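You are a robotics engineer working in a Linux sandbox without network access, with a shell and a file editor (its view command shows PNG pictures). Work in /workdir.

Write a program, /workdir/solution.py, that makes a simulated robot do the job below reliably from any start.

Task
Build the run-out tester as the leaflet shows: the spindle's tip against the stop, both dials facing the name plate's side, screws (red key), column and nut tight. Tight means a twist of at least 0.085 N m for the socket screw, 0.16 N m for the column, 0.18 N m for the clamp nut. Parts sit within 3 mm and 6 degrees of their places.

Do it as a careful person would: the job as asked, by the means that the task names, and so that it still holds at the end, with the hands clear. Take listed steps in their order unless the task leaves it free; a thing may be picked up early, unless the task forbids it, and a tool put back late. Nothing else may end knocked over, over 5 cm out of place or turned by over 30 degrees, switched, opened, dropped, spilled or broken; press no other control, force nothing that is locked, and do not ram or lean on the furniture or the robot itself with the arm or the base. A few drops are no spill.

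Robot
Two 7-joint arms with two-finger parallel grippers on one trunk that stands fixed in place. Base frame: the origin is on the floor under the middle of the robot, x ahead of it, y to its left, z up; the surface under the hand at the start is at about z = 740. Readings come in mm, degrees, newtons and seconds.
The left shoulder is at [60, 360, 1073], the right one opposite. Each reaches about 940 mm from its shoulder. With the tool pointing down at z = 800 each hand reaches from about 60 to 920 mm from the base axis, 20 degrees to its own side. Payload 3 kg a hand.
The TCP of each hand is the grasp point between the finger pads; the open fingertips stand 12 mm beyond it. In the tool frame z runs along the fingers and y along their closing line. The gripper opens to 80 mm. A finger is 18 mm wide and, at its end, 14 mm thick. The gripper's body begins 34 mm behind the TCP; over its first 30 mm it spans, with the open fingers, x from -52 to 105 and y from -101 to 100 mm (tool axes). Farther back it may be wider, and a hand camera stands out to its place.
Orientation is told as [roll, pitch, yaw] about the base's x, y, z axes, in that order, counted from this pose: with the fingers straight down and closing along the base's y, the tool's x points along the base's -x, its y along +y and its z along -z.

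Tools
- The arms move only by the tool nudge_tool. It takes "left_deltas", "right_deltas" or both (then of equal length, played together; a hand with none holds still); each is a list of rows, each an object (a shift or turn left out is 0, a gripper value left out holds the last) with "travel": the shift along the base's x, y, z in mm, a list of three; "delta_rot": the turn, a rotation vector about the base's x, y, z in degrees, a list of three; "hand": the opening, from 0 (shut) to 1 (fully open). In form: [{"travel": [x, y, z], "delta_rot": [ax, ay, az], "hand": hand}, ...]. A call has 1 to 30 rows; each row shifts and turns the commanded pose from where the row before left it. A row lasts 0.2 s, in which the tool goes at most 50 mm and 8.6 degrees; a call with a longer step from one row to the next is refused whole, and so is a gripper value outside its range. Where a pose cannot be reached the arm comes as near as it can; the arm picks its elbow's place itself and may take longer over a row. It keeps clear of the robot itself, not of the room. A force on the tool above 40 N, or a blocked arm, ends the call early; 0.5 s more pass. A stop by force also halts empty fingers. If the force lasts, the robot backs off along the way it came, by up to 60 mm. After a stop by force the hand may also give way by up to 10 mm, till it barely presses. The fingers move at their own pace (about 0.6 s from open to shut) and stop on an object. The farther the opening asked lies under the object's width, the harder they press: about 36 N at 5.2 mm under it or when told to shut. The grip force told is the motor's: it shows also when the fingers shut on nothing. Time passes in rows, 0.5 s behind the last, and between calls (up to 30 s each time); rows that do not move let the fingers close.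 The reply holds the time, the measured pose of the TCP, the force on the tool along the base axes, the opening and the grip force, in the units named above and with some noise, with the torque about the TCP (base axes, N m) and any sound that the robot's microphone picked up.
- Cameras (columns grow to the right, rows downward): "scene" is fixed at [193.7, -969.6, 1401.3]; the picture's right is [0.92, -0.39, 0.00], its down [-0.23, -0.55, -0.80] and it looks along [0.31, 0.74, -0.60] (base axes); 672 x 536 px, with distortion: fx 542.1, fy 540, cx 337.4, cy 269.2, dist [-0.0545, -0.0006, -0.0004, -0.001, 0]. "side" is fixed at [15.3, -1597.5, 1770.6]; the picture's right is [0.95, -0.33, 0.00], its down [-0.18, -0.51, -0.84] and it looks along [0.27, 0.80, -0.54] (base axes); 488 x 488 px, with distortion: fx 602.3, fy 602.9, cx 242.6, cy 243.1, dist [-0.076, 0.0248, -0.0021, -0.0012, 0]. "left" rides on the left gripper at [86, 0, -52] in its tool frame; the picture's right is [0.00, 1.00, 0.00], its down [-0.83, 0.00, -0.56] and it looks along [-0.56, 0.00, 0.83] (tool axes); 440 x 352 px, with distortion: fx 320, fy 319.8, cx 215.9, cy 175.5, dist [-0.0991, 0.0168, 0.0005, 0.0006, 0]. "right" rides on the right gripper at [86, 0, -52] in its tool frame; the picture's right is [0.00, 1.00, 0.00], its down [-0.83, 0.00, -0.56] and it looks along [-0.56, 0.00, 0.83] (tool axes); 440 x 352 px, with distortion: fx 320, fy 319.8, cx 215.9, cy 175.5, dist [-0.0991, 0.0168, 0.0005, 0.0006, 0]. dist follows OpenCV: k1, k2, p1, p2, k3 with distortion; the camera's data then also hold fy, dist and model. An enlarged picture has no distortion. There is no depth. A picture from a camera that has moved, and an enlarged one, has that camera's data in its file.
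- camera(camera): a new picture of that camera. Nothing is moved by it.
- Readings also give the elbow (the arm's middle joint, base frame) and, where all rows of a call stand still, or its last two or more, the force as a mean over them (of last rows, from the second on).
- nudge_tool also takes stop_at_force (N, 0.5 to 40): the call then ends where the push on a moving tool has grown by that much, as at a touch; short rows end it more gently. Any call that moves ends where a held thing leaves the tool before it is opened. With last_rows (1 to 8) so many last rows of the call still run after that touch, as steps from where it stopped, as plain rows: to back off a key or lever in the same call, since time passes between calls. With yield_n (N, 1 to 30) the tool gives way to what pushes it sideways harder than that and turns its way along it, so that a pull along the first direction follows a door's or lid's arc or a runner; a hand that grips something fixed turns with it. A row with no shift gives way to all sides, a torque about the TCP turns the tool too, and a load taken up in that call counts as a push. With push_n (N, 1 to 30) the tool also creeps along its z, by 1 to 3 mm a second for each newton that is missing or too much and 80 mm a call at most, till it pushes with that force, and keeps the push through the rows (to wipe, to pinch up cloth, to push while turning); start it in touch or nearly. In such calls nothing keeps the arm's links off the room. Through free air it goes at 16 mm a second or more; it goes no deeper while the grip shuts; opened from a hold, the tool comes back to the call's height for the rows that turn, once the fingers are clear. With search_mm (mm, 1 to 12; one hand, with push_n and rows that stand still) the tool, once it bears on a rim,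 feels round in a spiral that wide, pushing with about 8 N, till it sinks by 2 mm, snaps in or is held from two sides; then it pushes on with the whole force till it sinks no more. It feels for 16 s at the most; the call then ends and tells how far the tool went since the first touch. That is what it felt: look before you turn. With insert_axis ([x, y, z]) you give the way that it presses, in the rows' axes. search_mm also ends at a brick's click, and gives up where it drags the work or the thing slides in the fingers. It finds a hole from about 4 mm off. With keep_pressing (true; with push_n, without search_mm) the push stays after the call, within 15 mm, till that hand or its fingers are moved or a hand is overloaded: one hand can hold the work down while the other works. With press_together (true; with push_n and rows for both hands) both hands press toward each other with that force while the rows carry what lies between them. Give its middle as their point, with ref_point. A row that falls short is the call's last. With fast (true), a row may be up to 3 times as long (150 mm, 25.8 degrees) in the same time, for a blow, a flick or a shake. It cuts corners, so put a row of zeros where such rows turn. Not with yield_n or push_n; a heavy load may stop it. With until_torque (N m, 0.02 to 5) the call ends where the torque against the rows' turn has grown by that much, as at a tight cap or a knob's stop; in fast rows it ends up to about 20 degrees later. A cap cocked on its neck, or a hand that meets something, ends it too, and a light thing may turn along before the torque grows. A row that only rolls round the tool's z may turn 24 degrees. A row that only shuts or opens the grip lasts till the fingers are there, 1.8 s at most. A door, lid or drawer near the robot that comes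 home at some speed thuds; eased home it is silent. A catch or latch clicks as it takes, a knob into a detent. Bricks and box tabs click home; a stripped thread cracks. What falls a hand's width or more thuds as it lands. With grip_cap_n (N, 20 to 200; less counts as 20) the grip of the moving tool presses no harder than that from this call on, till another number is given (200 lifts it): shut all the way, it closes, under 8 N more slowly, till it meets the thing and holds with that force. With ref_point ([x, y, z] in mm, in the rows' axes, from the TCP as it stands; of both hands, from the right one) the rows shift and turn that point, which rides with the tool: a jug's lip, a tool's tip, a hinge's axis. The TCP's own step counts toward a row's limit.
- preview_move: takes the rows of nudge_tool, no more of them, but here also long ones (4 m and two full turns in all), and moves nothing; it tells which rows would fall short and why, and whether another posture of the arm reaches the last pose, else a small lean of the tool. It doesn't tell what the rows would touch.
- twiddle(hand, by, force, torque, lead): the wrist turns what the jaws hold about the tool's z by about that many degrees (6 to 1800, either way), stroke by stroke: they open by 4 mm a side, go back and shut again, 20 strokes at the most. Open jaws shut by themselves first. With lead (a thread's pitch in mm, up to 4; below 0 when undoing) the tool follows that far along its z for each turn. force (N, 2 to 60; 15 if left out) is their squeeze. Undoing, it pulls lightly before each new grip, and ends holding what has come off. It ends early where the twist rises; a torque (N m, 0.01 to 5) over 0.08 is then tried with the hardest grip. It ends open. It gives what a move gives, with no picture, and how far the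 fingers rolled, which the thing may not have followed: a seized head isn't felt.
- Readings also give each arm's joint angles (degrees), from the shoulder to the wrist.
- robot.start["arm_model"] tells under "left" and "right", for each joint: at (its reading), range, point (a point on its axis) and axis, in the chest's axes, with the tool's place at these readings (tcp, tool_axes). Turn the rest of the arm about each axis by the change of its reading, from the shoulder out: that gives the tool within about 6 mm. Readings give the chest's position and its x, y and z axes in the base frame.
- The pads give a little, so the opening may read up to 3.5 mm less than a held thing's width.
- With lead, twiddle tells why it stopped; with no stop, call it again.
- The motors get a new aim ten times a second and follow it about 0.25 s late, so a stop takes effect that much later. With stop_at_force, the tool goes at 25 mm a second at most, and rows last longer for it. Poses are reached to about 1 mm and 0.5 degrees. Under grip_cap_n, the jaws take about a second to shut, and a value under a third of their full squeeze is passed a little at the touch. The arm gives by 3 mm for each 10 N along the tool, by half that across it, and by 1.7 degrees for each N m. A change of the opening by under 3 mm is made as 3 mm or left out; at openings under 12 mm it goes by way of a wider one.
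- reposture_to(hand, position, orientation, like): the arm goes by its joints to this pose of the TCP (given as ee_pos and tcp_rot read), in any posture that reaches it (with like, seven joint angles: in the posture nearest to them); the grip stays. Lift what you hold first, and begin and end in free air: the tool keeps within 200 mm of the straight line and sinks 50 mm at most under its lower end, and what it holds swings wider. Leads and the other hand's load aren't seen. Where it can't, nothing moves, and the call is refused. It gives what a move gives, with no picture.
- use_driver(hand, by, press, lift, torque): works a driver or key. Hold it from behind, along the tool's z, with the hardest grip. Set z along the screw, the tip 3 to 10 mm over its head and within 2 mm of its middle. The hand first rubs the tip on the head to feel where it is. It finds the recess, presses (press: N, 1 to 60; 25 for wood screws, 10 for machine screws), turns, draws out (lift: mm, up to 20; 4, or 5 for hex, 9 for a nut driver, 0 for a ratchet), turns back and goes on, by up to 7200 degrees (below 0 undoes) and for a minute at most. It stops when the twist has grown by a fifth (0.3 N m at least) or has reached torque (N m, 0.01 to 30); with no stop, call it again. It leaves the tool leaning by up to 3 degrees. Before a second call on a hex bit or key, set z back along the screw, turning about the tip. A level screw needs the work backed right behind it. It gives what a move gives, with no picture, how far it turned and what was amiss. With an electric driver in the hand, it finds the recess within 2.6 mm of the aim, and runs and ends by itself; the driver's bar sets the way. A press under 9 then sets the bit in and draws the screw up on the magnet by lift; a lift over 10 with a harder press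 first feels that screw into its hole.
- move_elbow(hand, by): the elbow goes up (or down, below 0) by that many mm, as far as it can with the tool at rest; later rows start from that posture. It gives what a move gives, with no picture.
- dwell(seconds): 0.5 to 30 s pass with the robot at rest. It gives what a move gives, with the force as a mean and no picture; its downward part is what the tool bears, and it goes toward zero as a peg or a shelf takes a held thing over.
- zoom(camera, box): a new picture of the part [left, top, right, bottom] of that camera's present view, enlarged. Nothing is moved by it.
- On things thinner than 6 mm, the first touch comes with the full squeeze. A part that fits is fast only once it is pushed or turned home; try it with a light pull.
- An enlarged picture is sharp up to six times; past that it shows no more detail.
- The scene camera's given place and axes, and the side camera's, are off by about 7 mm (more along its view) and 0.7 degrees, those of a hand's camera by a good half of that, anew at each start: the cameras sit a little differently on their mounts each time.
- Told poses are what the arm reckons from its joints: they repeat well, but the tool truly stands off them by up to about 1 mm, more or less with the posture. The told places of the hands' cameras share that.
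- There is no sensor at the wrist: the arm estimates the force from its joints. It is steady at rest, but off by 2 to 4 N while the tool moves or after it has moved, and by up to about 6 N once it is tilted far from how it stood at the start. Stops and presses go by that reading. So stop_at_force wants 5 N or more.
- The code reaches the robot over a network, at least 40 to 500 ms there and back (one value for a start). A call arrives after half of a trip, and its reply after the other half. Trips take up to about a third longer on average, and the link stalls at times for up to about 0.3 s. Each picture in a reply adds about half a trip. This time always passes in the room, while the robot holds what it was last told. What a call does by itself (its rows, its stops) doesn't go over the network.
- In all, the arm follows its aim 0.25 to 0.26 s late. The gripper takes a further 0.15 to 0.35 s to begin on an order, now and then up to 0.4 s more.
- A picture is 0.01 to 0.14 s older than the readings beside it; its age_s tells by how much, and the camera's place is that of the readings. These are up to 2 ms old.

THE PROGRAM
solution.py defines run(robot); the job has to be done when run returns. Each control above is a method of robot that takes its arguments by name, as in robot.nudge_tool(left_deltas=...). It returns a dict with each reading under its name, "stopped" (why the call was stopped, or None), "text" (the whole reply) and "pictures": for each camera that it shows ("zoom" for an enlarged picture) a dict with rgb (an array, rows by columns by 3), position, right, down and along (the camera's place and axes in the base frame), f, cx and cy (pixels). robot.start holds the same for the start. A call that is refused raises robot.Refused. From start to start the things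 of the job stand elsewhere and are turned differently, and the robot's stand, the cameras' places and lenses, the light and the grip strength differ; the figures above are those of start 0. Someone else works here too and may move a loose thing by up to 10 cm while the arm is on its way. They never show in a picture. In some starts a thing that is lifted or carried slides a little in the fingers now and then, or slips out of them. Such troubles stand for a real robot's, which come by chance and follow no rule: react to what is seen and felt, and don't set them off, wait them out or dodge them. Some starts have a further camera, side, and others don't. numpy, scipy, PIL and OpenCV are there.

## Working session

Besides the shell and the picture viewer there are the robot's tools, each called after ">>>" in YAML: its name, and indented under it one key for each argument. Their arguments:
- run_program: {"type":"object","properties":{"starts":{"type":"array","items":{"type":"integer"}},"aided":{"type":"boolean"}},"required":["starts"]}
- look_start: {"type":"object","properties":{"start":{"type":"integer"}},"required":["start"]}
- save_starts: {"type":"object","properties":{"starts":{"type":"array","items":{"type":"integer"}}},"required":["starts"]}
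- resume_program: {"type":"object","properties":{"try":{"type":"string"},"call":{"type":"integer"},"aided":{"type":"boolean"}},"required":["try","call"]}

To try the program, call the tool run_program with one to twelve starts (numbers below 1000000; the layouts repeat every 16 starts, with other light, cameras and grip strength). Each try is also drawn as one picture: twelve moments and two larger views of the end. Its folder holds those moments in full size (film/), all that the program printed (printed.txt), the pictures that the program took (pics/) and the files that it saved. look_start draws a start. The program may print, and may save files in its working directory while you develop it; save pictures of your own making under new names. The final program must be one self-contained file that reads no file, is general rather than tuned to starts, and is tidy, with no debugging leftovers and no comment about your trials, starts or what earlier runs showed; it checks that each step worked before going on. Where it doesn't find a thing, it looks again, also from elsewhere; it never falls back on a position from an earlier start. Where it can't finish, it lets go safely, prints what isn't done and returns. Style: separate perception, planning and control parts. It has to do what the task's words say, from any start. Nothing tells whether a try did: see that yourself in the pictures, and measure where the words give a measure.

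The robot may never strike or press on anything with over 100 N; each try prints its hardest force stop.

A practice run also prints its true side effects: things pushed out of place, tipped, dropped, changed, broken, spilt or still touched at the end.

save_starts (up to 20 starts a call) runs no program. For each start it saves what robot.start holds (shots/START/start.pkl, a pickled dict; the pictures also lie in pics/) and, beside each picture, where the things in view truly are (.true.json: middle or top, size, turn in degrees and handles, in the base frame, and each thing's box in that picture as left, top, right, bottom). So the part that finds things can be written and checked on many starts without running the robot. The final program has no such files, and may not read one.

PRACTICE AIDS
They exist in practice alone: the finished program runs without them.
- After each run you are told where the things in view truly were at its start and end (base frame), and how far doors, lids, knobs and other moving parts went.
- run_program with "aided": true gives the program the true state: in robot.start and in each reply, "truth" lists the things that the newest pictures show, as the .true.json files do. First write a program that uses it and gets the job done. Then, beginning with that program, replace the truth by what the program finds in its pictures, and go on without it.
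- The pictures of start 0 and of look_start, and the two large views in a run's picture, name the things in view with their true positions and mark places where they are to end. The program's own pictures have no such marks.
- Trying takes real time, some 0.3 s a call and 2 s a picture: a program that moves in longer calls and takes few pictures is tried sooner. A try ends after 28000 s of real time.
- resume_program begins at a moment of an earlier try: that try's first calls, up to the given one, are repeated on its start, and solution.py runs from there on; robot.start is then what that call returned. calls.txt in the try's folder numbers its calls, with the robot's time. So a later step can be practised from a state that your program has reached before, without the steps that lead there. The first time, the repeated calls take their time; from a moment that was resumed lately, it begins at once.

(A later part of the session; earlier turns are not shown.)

```bash
cd /workdir && python dev/rv.py 038_start91:1147:1149:raw 038_start91:1155:1155:raw 038_start91:1207:1209:raw; sed -n 140,452p src/60_grasps.py
```

```text
    @property
    def start(self):
        return shifted(self.T, -self.run_up)


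def touching(point, way, R):
    """The tool pose, turned as R, at which the shut fingertips push on a point along a way."""
    corners = hand_shape(0).corners
    tips = corners[corners[:, 2] > 0] @ R.T
    return pose(point - tips[tips @ way > (tips @ way).max() - 0.3].mean(0), R)


@dataclass
class Strokes:
    """An arm turns a part by span degrees at a time, from a pose and posture on; helper: where the other hand is."""
    cost: float
    arm: object
    posture: np.ndarray
    start: np.ndarray
    span: float
    helper: Push


def shunning(shunned, arm, T):
    """The cost of trying again what has failed."""
    return sum(5.0 for other, S in shunned if other is arm and (np.array(gap(S, T)) < (12, 25)).all())


class Site:
    """The ways in which the hands can get at a part in any of some poses. They are worked out when asked for.

    With entry, the part is let down that far into its place, and the camera should see the mouth at a slant."""

    def __init__(self, kind, ways, poses, things, entry=None, shunned=()):
        self.kind, self.poses, self.entry, self.shunned = kind, poses, entry, shunned
        self.rise = 20 if entry is None else entry + HOVER
        self.room = Room([thing for thing in things if thing.kind.colour != SOFT])
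        self.soft = Room([thing for thing in things if thing.kind.colour == SOFT])
        downward = -np.array(poses)[:, 2, :3] @ np.array([grasp.T[:3, 2] for grasp in ways]).T
        lean = np.degrees(np.arccos(np.clip(downward.T, -1, 1)))
        bounds = np.where(lean < 66, (0.5 if entry is None else 1.6) * (lean / 30) ** 2, np.inf)
        if entry is not None:
            self.mouths = np.array([kind.shape.foot(P) for P in poses]) + entry * Z
            cameras = np.array([(grasp.T @ CAMERA_IN_TOOL)[:, 3] for grasp in ways])
            eyes = np.einsum("pij,wj->wpi", np.array(poses)[:, :3], cameras) + self.rise * Z
            slant = np.degrees(np.arcsin(unit(eyes - self.mouths)[..., 2]))
            bounds += (np.maximum(40 - slant, 0) / 14) ** 2 + (np.maximum(slant - 65, 0) / 10) ** 2
        self.bounds = dict(zip(ways, bounds))
        self.least = {grasp: bounds.min() for grasp, bounds in self.bounds.items()}
        self.fit = lru_cache(maxsize=None)(self.fit)
        self.best = lru_cache(maxsize=None)(self.best)

    def fit(self, grasp, p):
        """The cost of the tightness round a grasp at the pose number p, and the best opening there."""
        T = self.poses[p] @ grasp.T
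        best = np.inf, None
        for finger_gap, cost in FINGER_GAPS:
            hand = hand_shape(grasp.width + 2 * finger_gap)
            if cost < best[0] and self.room.around(hand, T, 1) > -0.5 and way_is_free(self.kind, grasp, finger_gap):
                free = 5.0
                for step in [shifted(T, Z * z) for z in (4, 15, *range(30, int(self.rise), 20))] + \
                            [backed(T, d) for d in (12, 25, STAND_OFF)]:
                    free = min(free, self.room.around(hand, step, 5)) if free > 0.5 else free
                if free > 0.5:
                    cost += 0.12 * (5 - free) ** 2 + (self.soft.items != [] and self.soft.around(hand, T, 1) < 0)
                    best = min(best, (cost, grasp.width + 2 * finger_gap))
        if best[1] and self.entry is not None and \
                self.room.hides(self.mouths[p] + 2 * Z, apply(T, CAMERA_IN_TOOL[:3, 3]) + self.rise * Z):
            return best[0] + 3, best[1]
        return best

    def best(self, grasp, arm):
        """The best contact of an arm by a grasp, or None."""
        best, bounds = None, self.bounds[grasp]
        for p in np.argsort(bounds):
            if bounds[p] + 0.15 >= (best.cost if best else np.inf):
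                break
            T = self.poses[p] @ grasp.T
            cost, opening = self.fit(grasp, p)
            cost += bounds[p] + shunning(self.shunned, arm, T)
            if cost < (best.cost if best else np.inf):
                q = self.room.posture(arm.chain, T)
                if q is not None and cost + arm.chain.strain(q) < (best.cost if best else np.inf):
                    best = Contact(arm, grasp, self.poses[p], opening, q, cost + arm.chain.strain(q))
        return best


class Planner:
    """Finds the cheapest way to bring a part to one of some poses."""

    def __init__(self, world, arms):
        self.world, self.arms = world, arms
        self.shunned = []       # pairs of an arm and a tool pose that have failed

    def plan(self, part, goals, entry, coaxial=False):
        """The best plan, or None. coaxial: the tool has to be in line with the part when it is put in."""
        takes = Site(part.kind, grasps(part.kind), same_poses(part.kind, part.T), self.world.things(part), shunned=self.shunned)
        puts = self.puts(part, goals, entry, coaxial)
        best = self.direct(takes, puts)
        if best is None or best.cost > HAND_OVER_COST + 1:
            limit = best.cost if best else np.inf
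            best = self.handed(self.contacts(takes, 0.8, limit), puts, limit) or best
        return best

    def pass_on(self, arm, goals, entry, coaxial):
        """A plan in which an arm hands the part that it holds to the other, or None."""
        held = Contact(arm, arm.grasp, arm.load.T, arm.pinch + 7, arm.joints, 0)
        return self.handed([(0, held)], self.puts(arm.load, goals, entry, coaxial), np.inf)

    def puts(self, part, goals, entry, coaxial):
        ways = [grasp for grasp in grasps(part.kind) if grasp.coaxial or not coaxial]
        return Site(part.kind, ways, goals, self.world.things(part), entry, self.shunned)

    def aside(self, part):
        """A plan to lay a part down in the open, or None."""
        kind, things = part.kind, self.world.things(part)
        places = resting_places(self.world, part, at_rest(kind, part.T[:3, :3]), LIFT)
        square = heading(min(self.world.boards, key=part.distance_to).T[:3, 0])
        exact = [Grasp(inverse(part.T) @ P @ grasp.T, grasp.width, grasp.cost)
                 for P in same_poses(kind, part.T) for grasp in grasps(kind) if (P @ grasp.T)[2, 2] < -0.7]
        best = None
        for heights in ((), (0,), (0.4, 0.5, 0.6, 0.7)):
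            if places and (best is None or best.cost > AWKWARD):
                ways = rough_grasps(part, square, heights) if heights else exact
                sites = [Site(kind, ways, poses, things, shunned=self.shunned) for poses in ([part.T], places) if ways]
                best = sites and self.direct(*sites, best.cost if best else np.inf) or best
        return best

    def put(self, arm, goals, entry=None):
        """The best contact at one of some poses for the part that an arm holds, or None."""
        part, grasp = arm.load, arm.grasp
        return Site(part.kind, [grasp], goals, self.world.things(part), entry, self.shunned).best(grasp, arm) if goals else None

    def strokes(self, part, thread, helper=None):
        """The best strokes to screw a part down from above, while the other hand is at the push helper; or None."""
        things, hand, step = self.world.things(part), hand_shape(thread.opening), 7.5
        room = Room(things) if helper is None else \
            Room(things + [Thing(hand_kind(0), helper.T)], helper.arm.chain.links(helper.posture))
        arms = [arm for arm in self.arms if helper is None or arm is not helper.arm]
        needed = 2 if helper is None else 4
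        tools = [pose(apply(part.T, thread.grip_height * Z), tool_rotation(-step * k)) for k in range(round(360 / step))]
        free = [all(room.around(hand, shifted(T, z * Z), 5) > needed for z in (-thread.length, 0, 15)) for T in tools]
        options = []
        for arm, first in itertools.product(arms, range(1, len(tools))[::2]):
            way_in = helper is None or all(room.around(hand, shifted(tools[first], z * Z)) > 12 for z in (STAND_OFF, 90, 140))
            q = start = room.posture(arm.chain, tools[first]) if free[first - 1] and free[first] and way_in else None
            strain = 0.0
            for count in range(1, 17 if q is not None else 0):
                k = (first + count) % len(tools)
                q = arm.chain.trace(q, [tools[k]]) if free[k] else None
                if q is None or arm.chain.margin(q)[6] < 12:
                    break
                strain = max(strain, arm.chain.strain(q), arm.chain.strain(start))
                options.append(Strokes(strain - count * step / 40, arm, start, tools[first], count * step, helper))
        return min((option for option in options if option.span >= 40), key=lambda option: option.cost, default=None)

    def steadied_strokes(self, nut, thread, gauge_seat):
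        """The best strokes for the nut while the other hand's fingertips bar the gauge arm from turning along; or None."""
        B, level = self.world.base.T, Thing(ARM, self.world.base.T @ gauge_seat.T)
        room = Room(self.world.things(gauge_seat.part) + [level])
        touches = [touching(apply(level.T, ARM_FLANK), B[:3, 0], B[:3, :3] @ tool_rotation(yaw + half, -lean if half == 0 else lean))
                   for yaw in range(0, 91, 15) for lean in (52, 62, 72, 82) for half in (0, 180)]
        pushes = self.pushes(room, touches, B[:3, 0], 7, lambda T: 0)
        options = filter(None, (self.strokes(nut, thread, push) for push in pushes if push.cost < 5))
        return min(options, key=lambda option: option.cost + option.helper.cost, default=None)

    def spindle_push(self, seat):
        """The best push on the spindle's thick end that ends with the spindle home; or None."""
        B = self.world.base.T
        end = apply(B @ seat.T, seat.kind.shape.corners[:, 2].max() * Z)
        touches = [touching(end, -B[:3, 0], B[:3, :3] @ turn(Y, lean) @ tool_rotation(yaw)) for yaw in (0, 180) for lean in (0, 15, 30, 42)]
        return next(iter(self.pushes(Room(self.world.things(seat.part)), touches, -B[:3, 0], 9, lambda T: angle_between(T[:3, 2], -Z) / 60)), None)

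    def pushes(self, room, touches, way, run_up, cost):
        """The pushes along a way that have room and are in reach, from some tool poses with their costs; the best first."""
        found = []
        for T in touches:
            start = shifted(T, -run_up * way)
            if all(room.around(hand_shape(0), backed(start, d), 5) > 3 for d in (0, 12, 25, STAND_OFF)) and \
                    room.around(hand_shape(0), shifted(T, -2 * way), 2) > 1:
                for arm in self.arms:
                    q = room.posture(arm.chain, start)
                    if q is not None and room.posture(arm.chain, backed(start, STAND_OFF)) is not None:
                        found.append(Push(cost(T) + arm.chain.strain(q) + shunning(self.shunned, arm, T), arm, q, T, run_up * way))
        return sorted(found, key=lambda push: push.cost)

    def overreach(self, contact):
        """The cost of reaching over to the other arm's side."""
        return max(0.0, -contact.T[1, 3] * np.sign(contact.arm.chain.points[1, 1]) + 60) / 150

    def direct(self, takes, puts, limit=np.inf):
        """The best plan in which one hand takes and puts the part that costs less than limit, or None."""
        bound = lambda grasp: 1.5 * grasp.cost + takes.least[grasp] + puts.least[grasp]
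        best = None
        for grasp in sorted(puts.least, key=bound):
            if bound(grasp) + 0.3 >= limit:
                break
            for arm in self.arms:
                take = takes.best(grasp, arm)
                put = take and puts.best(grasp, arm)
                if put:
                    cost = 1.5 * grasp.cost + take.cost + put.cost + self.overreach(take)
                    if cost < limit:
                        limit, best = cost, Plan(cost, take, put)
        return best

    def contacts(self, site, weight, limit):
        """The best few contacts of each family at a site, with their costs; the grasp's own counts by weight."""
        bound = lambda grasp: weight * grasp.cost + site.least[grasp]
        found, taken = [], Counter()
        for grasp in sorted(site.least, key=bound):
            if bound(grasp) + HAND_OVER_COST >= limit:
                break
            if taken[grasp.family] < 8:
                contacts = list(filter(None, (site.best(grasp, arm) for arm in self.arms)))
                found += [(weight * grasp.cost + contact.cost + self.overreach(contact), contact) for contact in contacts]
                taken[grasp.family] += bool(contacts)
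        return found

    def handed(self, takes, site, limit):
        """The best plan with a hand-over from one of the rated contacts takes that costs less than limit, or None."""
        puts = takes and self.contacts(site, 1.2, limit - min(cost for cost, _ in takes))
        if not puts:
            return None
        turns = same_poses(site.kind, np.eye(4), 45)
        tools = np.array([[P @ put.grasp.T for P in turns] for _, put in puts])
        widths = np.array([[put.grasp.width] for _, put in puts])
        costs = np.array([[cost + a + HAND_OVER_COST for a, _ in puts] for cost, _ in takes])
        possible = np.array([tips_apart(take.grasp, tools, widths) & [[put.arm is not take.arm] for _, put in puts]
                             for _, take in takes]) & (costs < limit)[:, :, None]
        choices = np.argwhere(possible)
        best, tried = None, 0
        for t, p, k in choices[np.argsort(costs[choices[:, 0], choices[:, 1]], kind="stable")][:6000]:
            (_, take), (_, put), cost = takes[t], puts[p], costs[t, p]
            if cost + 0.3 >= limit or tried > (10 if best else 60):
                break
            tightness, opening = hands_apart(take.grasp, put.grasp, tuple(turns[k].ravel()))
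            if cost + tightness < limit:
                tried += 1
                meeting = self.meeting(site, take, put, turns[k], opening)
                if meeting and cost + tightness + meeting[0].cost + meeting[1].cost < limit:
                    limit = cost + tightness + meeting[0].cost + meeting[1].cost
                    best = Plan(limit, take, put, *meeting)
        return best

    def meeting(self, site, take, put, P, opening):
        """The two contacts of a hand-over, low over a free spot of the bench; or None."""
        room = site.room
        giver, taker = take.grasp.T[:3, 2], (P @ put.grasp.T)[:3, 2]
        across = -np.sign(take.arm.chain.points[1, 1]) * Y
        level = frame(across, -Z) @ frame(giver - taker, giver + taker).T

        def contacts(point, R):
            T = pose(point, R) @ pose(-take.grasp.T[:3, 3])
            found = []
            for arm, grasp, part_pose, width in ((take.arm, take.grasp, T, take.grasp.width + 7), (put.arm, put.grasp, T @ P, opening)):
                tool = part_pose @ grasp.T
                free = min(each.around(hand_shape(width), tool, 25) for each in (room, site.soft))
                q = room.posture(arm.chain, tool) if free > 20 else None
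                if q is None or room.posture(arm.chain, backed(tool, STAND_OFF)) is None:
                    return None
                found.append(Contact(arm, grasp, part_pose, width, q,
                                     0.5 * arm.chain.strain(q) + 0.4 * max(tool[2, 2] + 0.7, 0)))
            links = [contact.arm.chain.links(contact.posture) for contact in found]
            return found if Room([], links[0]).around_links(links[1]) > 10 else None

        rolls = (0, 30, -30, 60, -60) if angle_between(giver, taker) < 150 else range(0, 360, 45)
        turns = [turn(Z, yaw) @ turn(Y, roll) @ level for yaw in (0, 30, -30) for roll in rolls]
        rated = [(found[0].cost + found[1].cost, R) for R, found in ((R, contacts((480, 0, 980), R)) for R in turns) if found]
        spots = sorted(itertools.product((420, 480, 540), (-180, -90, 0, 90, 180), (860, 900, 940, 980)),
                       key=lambda p: p[2] - min(np.linalg.norm(p[:2] - self.world.base.centre[:2]), 170) + 0.1 * abs(p[1]))
        for cost, R in sorted(rated, key=lambda entry: entry[0])[:1]:
            for spot in spots:
                found = contacts(spot, R)
                if found and found[0].cost + found[1].cost < cost + 0.4:
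                    return found
        return None


def tips_apart(giver, tools, widths):
    """A quick test of many tool poses on a part: whether their fingertips stay off those of a hand that holds it."""
    T = inverse(giver.T) @ tools
    apart = T[..., 2, 2] < 0.55
    for x, side, out, z in itertools.product((-6.5, 0, 6.5), (-1, 1), (1, 12), (12, 2)):
        p = T[..., :3, 3] + x * T[..., :3, 0] + (side * (widths / 2 + out))[..., None] * T[..., :3, 1] + z * T[..., :3, 2]
        apart &= (np.abs(p[..., 0]) > 10.5) | (p[..., 2] > 13) | (np.abs(np.abs(p[..., 1]) - giver.width / 2 - 7) > 9)
    return apart


@lru_cache(maxsize=None)
def hands_apart(giver, taker, likeness):
    """The cost of the tightness between two hands on one part, and the opening for the one that takes it."""
    T = inverse(giver.T) @ np.reshape(likeness, (4, 4)) @ taker.T
    if T[2, 2] > 0.55:
        return np.inf, None
    high = shifted(np.eye(4), 2 * TABLE_Z * Z)
    for finger_gap, cost in FINGER_GAPS[:2]:
        free = 6.0
        moves = [(giver.width, taker.width + 2 * finger_gap, backed(T, d)) for d in (0, 10, 22, STAND_OFF)]
        moves += [(giver.width + 7, taker.width, shifted(T, d * Z)) for d in (0, 10, 22, STAND_OFF)]
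        for giver_opening, taker_opening, P in moves:
            if free > 2.4:
                free = min(free, hand_room(round(giver_opening)).around(hand_shape(taker_opening), high @ P, 6))
        if free > 2.4:
            return cost + 0.15 * (6 - free) ** 2, taker.width + 2 * finger_gap
    return np.inf, None


@lru_cache(maxsize=None)
def hand_room(opening):
    """The room round a hand that stands far above the bench."""
    return Room([Thing(hand_kind(opening), pose(2 * TABLE_Z * Z))])
```

View /tmp/m.png

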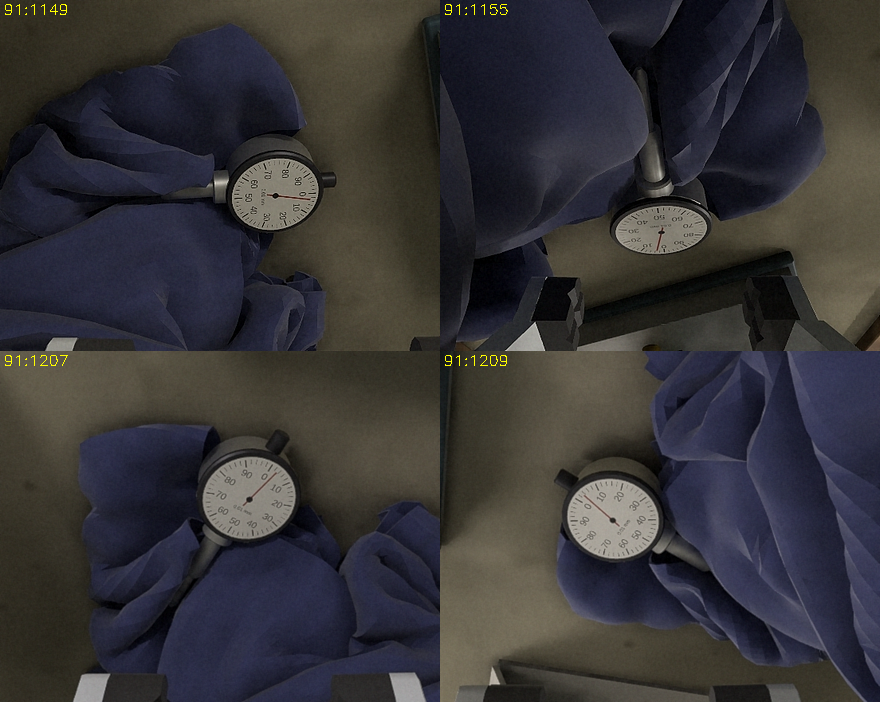

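```bash
cd /workdir && for d in runs/03[0128]*; do echo -n "${d: -2}: "; grep -m1 " base \[" $d/log.txt | sed 's/.*vee board/vb/' | cut -c30-150; done; python dev/rv.py 038_start91:0:9:raw
```

```text
48: 3), ('leaflet', 2.15, [682.0, -431.0], -81), ('rag', 0.0, [677.0, -32.0], 0)]
49: 2), ('leaflet', 2.18, [677.0, -217.0], -93), ('rag', 0.0, [719.0, 160.0], 0)]
50: 0), ('leaflet', 2.39, [707.0, -286.0], -90), ('rag', 0.0, [679.0, 78.0], 0)]
51: 5), ('leaflet', 2.35, [631.0, -379.0], -88), ('rag', 0.0, [679.0, 46.0], 0)]
52: 7), ('leaflet', 2.24, [728.0, -206.0], -103), ('rag', 0.0, [741.0, 166.0], 0)]
53: 0), ('leaflet', 2.2, [727.0, -261.0], -89)]
54: 1), ('leaflet', 2.29, [707.0, -340.0], -92), ('rag', 0.0, [780.0, 76.0], 0)]
55: 8), ('leaflet', 2.39, [891.0, -253.0], -78), ('rag', 0.0, [895.0, 124.0], 0)]
56: ), ('leaflet', 2.26, [750.0, -286.0], -98), ('rag', 0.0, [779.0, 77.0], 0)]
57: 0), ('leaflet', 2.02, [761.0, -276.0], -76), ('rag', 0.0, [781.0, 137.0], 0)]
58: 6), ('leaflet', 2.28, [639.0, -355.0], -91), ('rag', 0.0, [700.0, 28.0], 0)]
59: 8), ('leaflet', 2.18, [678.0, -260.0], -74), ('rag', 0.0, [723.0, 152.0], 0)]
60: 9), ('leaflet', 2.29, [716.0, -327.0], -92), ('rag', 0.0, [730.0, 80.0], 0)]
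61: 6), ('leaflet', 2.07, [668.0, -384.0], -83), ('rag', 0.0, [680.0, 68.0], 0)]
67: ), ('leaflet', 2.17, [642.0, -368.0], -88), ('rag', 0.0, [708.0, 33.0], 0)]
69: 0), ('leaflet', 2.22, [729.0, -254.0], -89)]
70: 1), ('leaflet', 2.16, [705.0, -347.0], -92), ('rag', 0.0, [795.0, 65.0], 0)]
72: 0), ('leaflet', 2.27, [750.0, -290.0], -98), ('rag', 0.0, [785.0, 77.0], 0)]
74: 5), ('leaflet', 2.32, [648.0, -353.0], -92), ('rag', 0.0, [717.0, 44.0], 0)]
75: 8), ('leaflet', 2.3, [681.0, -263.0], -74), ('rag', 0.0, [715.0, 154.0], 0)]
77: 6), ('leaflet', 2.13, [662.0, -357.0], -83), ('rag', 0.0, [678.0, 83.0], 0)]
83: 5), ('leaflet', 2.33, [633.0, -378.0], -88), ('rag', 0.0, [676.0, 26.0], 0)]
84: 8), ('leaflet', 2.14, [728.0, -208.0], -103), ('rag', 0.0, [726.0, 128.0], 0)]
85: 0), ('leaflet', 2.37, [727.0, -254.0], -89), ('rag', 0.0, [738.0, 167.0], 0)]
86: ), ('leaflet', 2.32, [708.0, -347.0], -93), ('rag', 0.0, [777.0, 77.0], 0)]
90: 6), ('leaflet', 2.11, [647.0, -351.0], -90), ('rag', 0.0, [711.0, 52.0], 0)]
91: 0), ('leaflet', 2.04, [672.0, -260.0], -73), ('rag', 0.0, [728.0, 159.0], 0)]
93: 6), ('leaflet', 2.13, [657.0, -348.0], -84), ('rag', 0.0, [687.0, 85.0], 0)]
```

View /tmp/m.png

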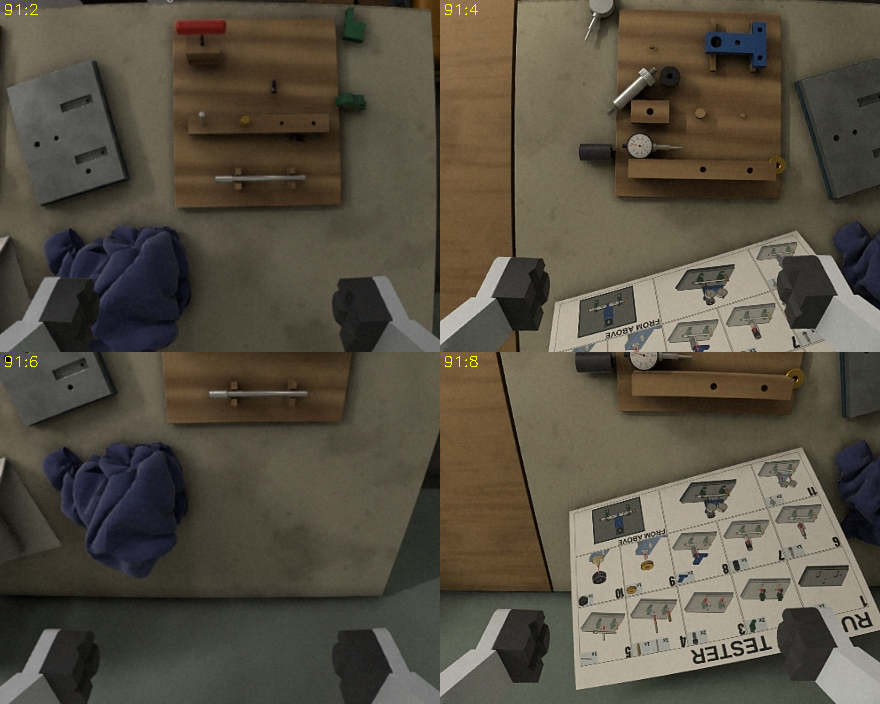

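```bash
cd /workdir && wc -l src/*
```

```text
    12 src/00_head.py
   311 src/10_geometry.py
   187 src/20_models.py
    78 src/25_leaflet.py
   199 src/30_view.py
   121 src/35_fit.py
   378 src/40_search.py
    21 src/45_socket.py
   117 src/50_kinematics.py
   179 src/55_world.py
   452 src/60_grasps.py
   110 src/70_control.py
   152 src/75_motion.py
   442 src/80_looking.py
   154 src/85_handling.py
   125 src/88_fitting.py
   177 src/89_tightening.py
   173 src/90_task.py
  3388 total
```

```bash
cd /workdir && cat src/89_tightening.py
```

```text
# ======================================================================================
# Control: tightening
# ======================================================================================

SEATED = 2.2        # how far a threaded part may seem to stand above its seat and yet be down
LOOK_OVER = 18.0    # how high the key's tip is over a socket while that is looked at
KEY_TWIST = 0.3     # N m; the wrist's own friction counts toward it
PECKS = ((0, 0), (0, 0), (0, 0), (0.8, 0), (-0.8, 0))       # where the key tries for a socket, in turn


class Tightener:
    def __init__(self, rig, world, mover, eyes, fitter):
        self.rig, self.world, self.mover, self.eyes, self.fitter = rig, world, mover, eyes, fitter
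        self.handler, self.planner = fitter.handler, fitter.handler.planner

    def free_arc(self, arm, start, about, angle, step):
        """As much of a turn about the vertical through a point, from a pose on, as the room and the wrist allow."""
        room, hand = self.mover.room(arm), hand_shape(arm.width + 8)
        path = arc(start, about, np.clip(angle, *arm.chain.roll_left(arm.joints)), step)
        return list(itertools.takewhile(lambda T: room.around(hand, T, 3) > 2, path))

    # ---- with the key

    def drive(self, seat, key):
        """Runs a socket screw down with the key, stroke by stroke, and tightens it."""
        base, head = self.world.base, seat.T[:3, 3] + (SCREW_LENGTH + seat.thread.length) * Z
        if any(arm.load is key and not arm.grasp.coaxial for arm in self.rig.arms):
            self.fitter.stow(key)
        arm = self.fitter.bring(key, base, [pose(head + 6 * Z, turn(Z, yaw)) for yaw in range(0, 360, 30)], 0, coaxial=True).arm
        try:
            socket = self.find_socket(arm, apply(seat.part.T, SCREW_LENGTH * Z))
            self.feel_tip(arm, socket)
            self.run_down(arm, socket, seat.thread)
        finally:
            self.draw_out(arm)
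        if self.eyes.height_over(arm, seat) > SEATED:
            raise Failure("the socket screw is not down")

    def draw_out(self, arm):
        """Lifts the key out of a socket; where it binds, it is eased round."""
        for angle in (-4, -4, 12):
            if self.mover.slide(arm, shifted(arm.aim, LOOK_OVER * Z), 4.0, 12.0):
                return
            self.mover.slide(arm, arm.aim @ spin(Z, angle))

    def with_tip_at(self, arm, point, yaw=None):
        """The tool pose that has the key upright, its tip at a point and its handle along yaw."""
        return pose(point, turn(Z, heading(arm.load.T[:3, 0]) if yaw is None else yaw)) @ inverse(arm.hold)

    def swing_over(self, arm, socket, angle):
        """Lifts the key to where the camera sees the socket past it, and turns it by up to so much."""
        lift = glide(arm.aim, shifted(arm.aim, (socket[2] + LOOK_OVER - arm.load.T[2, 3]) * Z), 8.0)
        self.rig.play(arm, lift + lift[-1:] + self.free_arc(arm, lift[-1], socket, angle, 25), fast=True)
        self.handler.check_hold(arm)

    def find_socket(self, arm, near):
        """The middle of a screw's socket, as seen from two sides."""
        lines = [self.eyes.socket(arm, near)[0]]
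        self.swing_over(arm, near, 160 if arm.chain.roll_left(arm.joints)[1] > 120 else -160)
        lines.append(self.eyes.socket(arm, near)[0])
        if angle_between(lines[0][1], lines[1][1]) < 15 or np.linalg.norm(crossing(lines) - near) > 8:
            raise Failure("the screw's socket could not be placed")
        return crossing(lines)

    def feel_tip(self, arm, socket):
        """The camera tells on which sight line the key's tip is; a touch on the screw's rim tells how far along."""
        key = arm.load
        self.mover.slide(arm, self.with_tip_at(arm, socket + 6 * Z + 3.5 * key.T[:3, 1]), 6.0)
        if self.mover.slide(arm, shifted(arm.aim, -13 * Z), 1.2, 6.0):
            raise Failure("the key did not meet the screw")
        sight = key.T[:3, 3] - apply(arm.T, arm.camera.place)
        arm.holds(key, shifted(key.T, sight / sight[2] * (socket[2] + COUNTERSINK - key.T[2, 3])))

    def run_down(self, arm, socket, thread):
        """Before each stroke the socket is looked at: for how its flats stand, and for how far down it has gone."""
        misses, spare = 0, thread.length + 4
        while misses < len(PECKS) and spare > 0:
            self.swing_over(arm, socket, 360)
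            self.mover.straighten(arm)
            sight, flat = self.eyes.socket(arm, socket)
            off = crossing([sight, (socket, Z)]) - socket
            if np.linalg.norm(off[:2]) > 1.6 or abs(off[2]) > 4.5:
                raise Failure("the screw is not where it was")
            socket = socket + 0.5 * off[2] * Z
            if not self.enter(arm, socket + off * (1, 1, 0), flat, PECKS[misses]):
                misses += 1
                continue
            roll = arm.joints[6]
            if self.key_stroke(arm, socket, thread):
                return
            sunk = thread.pitch * abs(arm.joints[6] - roll) / 360
            misses, spare, socket = 0, spare - max(sunk, 0.3), socket - sunk * Z
        raise Failure("the key does not turn the screw")

    def enter(self, arm, socket, flat, offset):
        """Turns the key to suit the socket and lets it down; tells whether it has gone in."""
        yaw = heading(arm.load.T[:3, 0])
        yaw -= (yaw - flat + 6) % 60 - 6
        over = self.with_tip_at(arm, socket + 4 * Z + turn(Z, yaw) @ (*offset, 0), yaw)
        self.mover.slide(arm, over, 5.0)
        self.mover.slide(arm, shifted(over, (over @ arm.hold - arm.load.T)[:3, 3] - 7 * Z), 2.5)
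        return arm.load.T[2, 3] < socket[2] + 0.35

    def key_stroke(self, arm, socket, thread):
        """Turns the key clockwise as far as it goes; tells whether the screw is tight: it then stops the key again and again."""
        def stopped(angle, step, **options):
            start = shifted(arm.aim, (arm.load.T - arm.aim @ arm.hold)[:3, 3] * (1, 1, 0))
            path = self.free_arc(arm, start, socket, angle, step)
            path = [shifted(T, -thread.pitch * step * count / 360 * Z) for count, T in enumerate(path)]
            return bool(path) and bool(self.rig.play(arm, path, until_torque=KEY_TWIST, **options)["stopped"])

        tight = stopped(-360, 25, fast=True) and stopped(-20, 2) and stopped(-12, 2)
        self.mover.slide(arm, arc(arm.aim, socket, 4, 4)[0])
        return tight

    # ---- by hand

    def start_thread(self, contact):
        """Turns a part that has just been set on its thread for as far as there is room, so that the thread takes."""
        arm = contact.arm
        path = self.free_arc(arm, arm.aim, arm.load.T[:3, 3], -90, 6)
        if path:
            self.rig.play(arm, path, until_torque=0.25)

    def tighten(self, seat, gauge_seat):
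        """Tightens the column or the nut by hand. The nut would drag the gauge arm round, so the other hand bars that."""
        plan = seat.kind is NUT and self.planner.steadied_strokes(seat.part, seat.thread, gauge_seat)
        plan = plan or self.planner.strokes(seat.part, seat.thread)
        if plan is None:
            raise Failure(f"there is no room to turn the {seat.kind.name}")
        if plan.helper is None:
            self.mover.park(self.rig.other(plan.arm))
            return self.turn_down(seat, plan)
        with self.fitter.fingers_at(plan.helper) as push:
            self.mover.slide(push.arm, shifted(push.T, (push.arm.aim - push.arm.T)[:3, 3]), 1.0, 6.0)
            self.turn_down(seat, plan)

    def turn_down(self, seat, plan):
        """Screws a part down between the fingers, stroke by stroke, till it is tight."""
        part, thread, arm, start, span = seat.part, seat.thread, plan.arm, plan.start, plan.span
        self.rig.grip(arm, thread.opening)
        self.mover.travel(arm, backed(start, STAND_OFF), plan.posture, start)
        left = self.eyes.height_over(arm, seat)
        start = pose(apply(part.T, thread.grip_height * Z), start[:3, :3])
        self.mover.slide(arm, backed(start, 8), 4.0, 10.0)
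        self.mover.settle(arm, start)
        lowest = shifted(arm.aim, -left * Z)
        tight, spare = False, 900
        try:
            while not tight and spare > 0:
                turned, stopped = self.stroke(arm, shifted(lowest, left * Z), span, thread, 10, thread.twist)
                spare -= (span if stopped else turned) if left < SEATED or stopped else 0
                left = max(0.0, left - thread.pitch * turned / 360)
                if stopped:
                    for _ in range(2):
                        self.stroke(arm, shifted(lowest, left * Z), span, thread, thread.pace, 1.6 * thread.twist)
                    tight = self.stroke(arm, shifted(lowest, left * Z), 40, thread, 3, 1.1 * thread.twist)[1]
        finally:
            self.handler.let_go(arm, thread.opening)
        if self.eyes.height_over(arm, seat) > SEATED or not tight:
            raise Failure(f"the {part.kind.name} did not get tight")

    def stroke(self, arm, start, span, thread, pace, twist):
        """Takes a new grip at a pose and turns clockwise, pace degrees a row, till the twist has grown by so much.

        The hand comes to the pose the same way round, so that the joints' friction does not count as twist.
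        Returns how far it turned, and whether the twist stopped it."""
        before = arc(start, start[:3, 3], 4, 4)[-1]
        if self.rig.play(arm, glide(arm.aim, before, turn_step=20) + [start])["stopped"]:
            raise Failure("the hand met something while it took a new grip")
        self.rig.grip(arm, 0)
        if abs(arm.width - thread.width + 1) > 3:
            raise Failure("the fingers did not get their grip")
        reply = self.rig.play(arm, arc(arm.aim, arm.aim[:3, 3], -span, pace), until_torque=twist)
        turned = gap(start, arm.T)[1]
        self.rig.grip(arm, thread.opening)
        return turned, bool(reply["stopped"])
```

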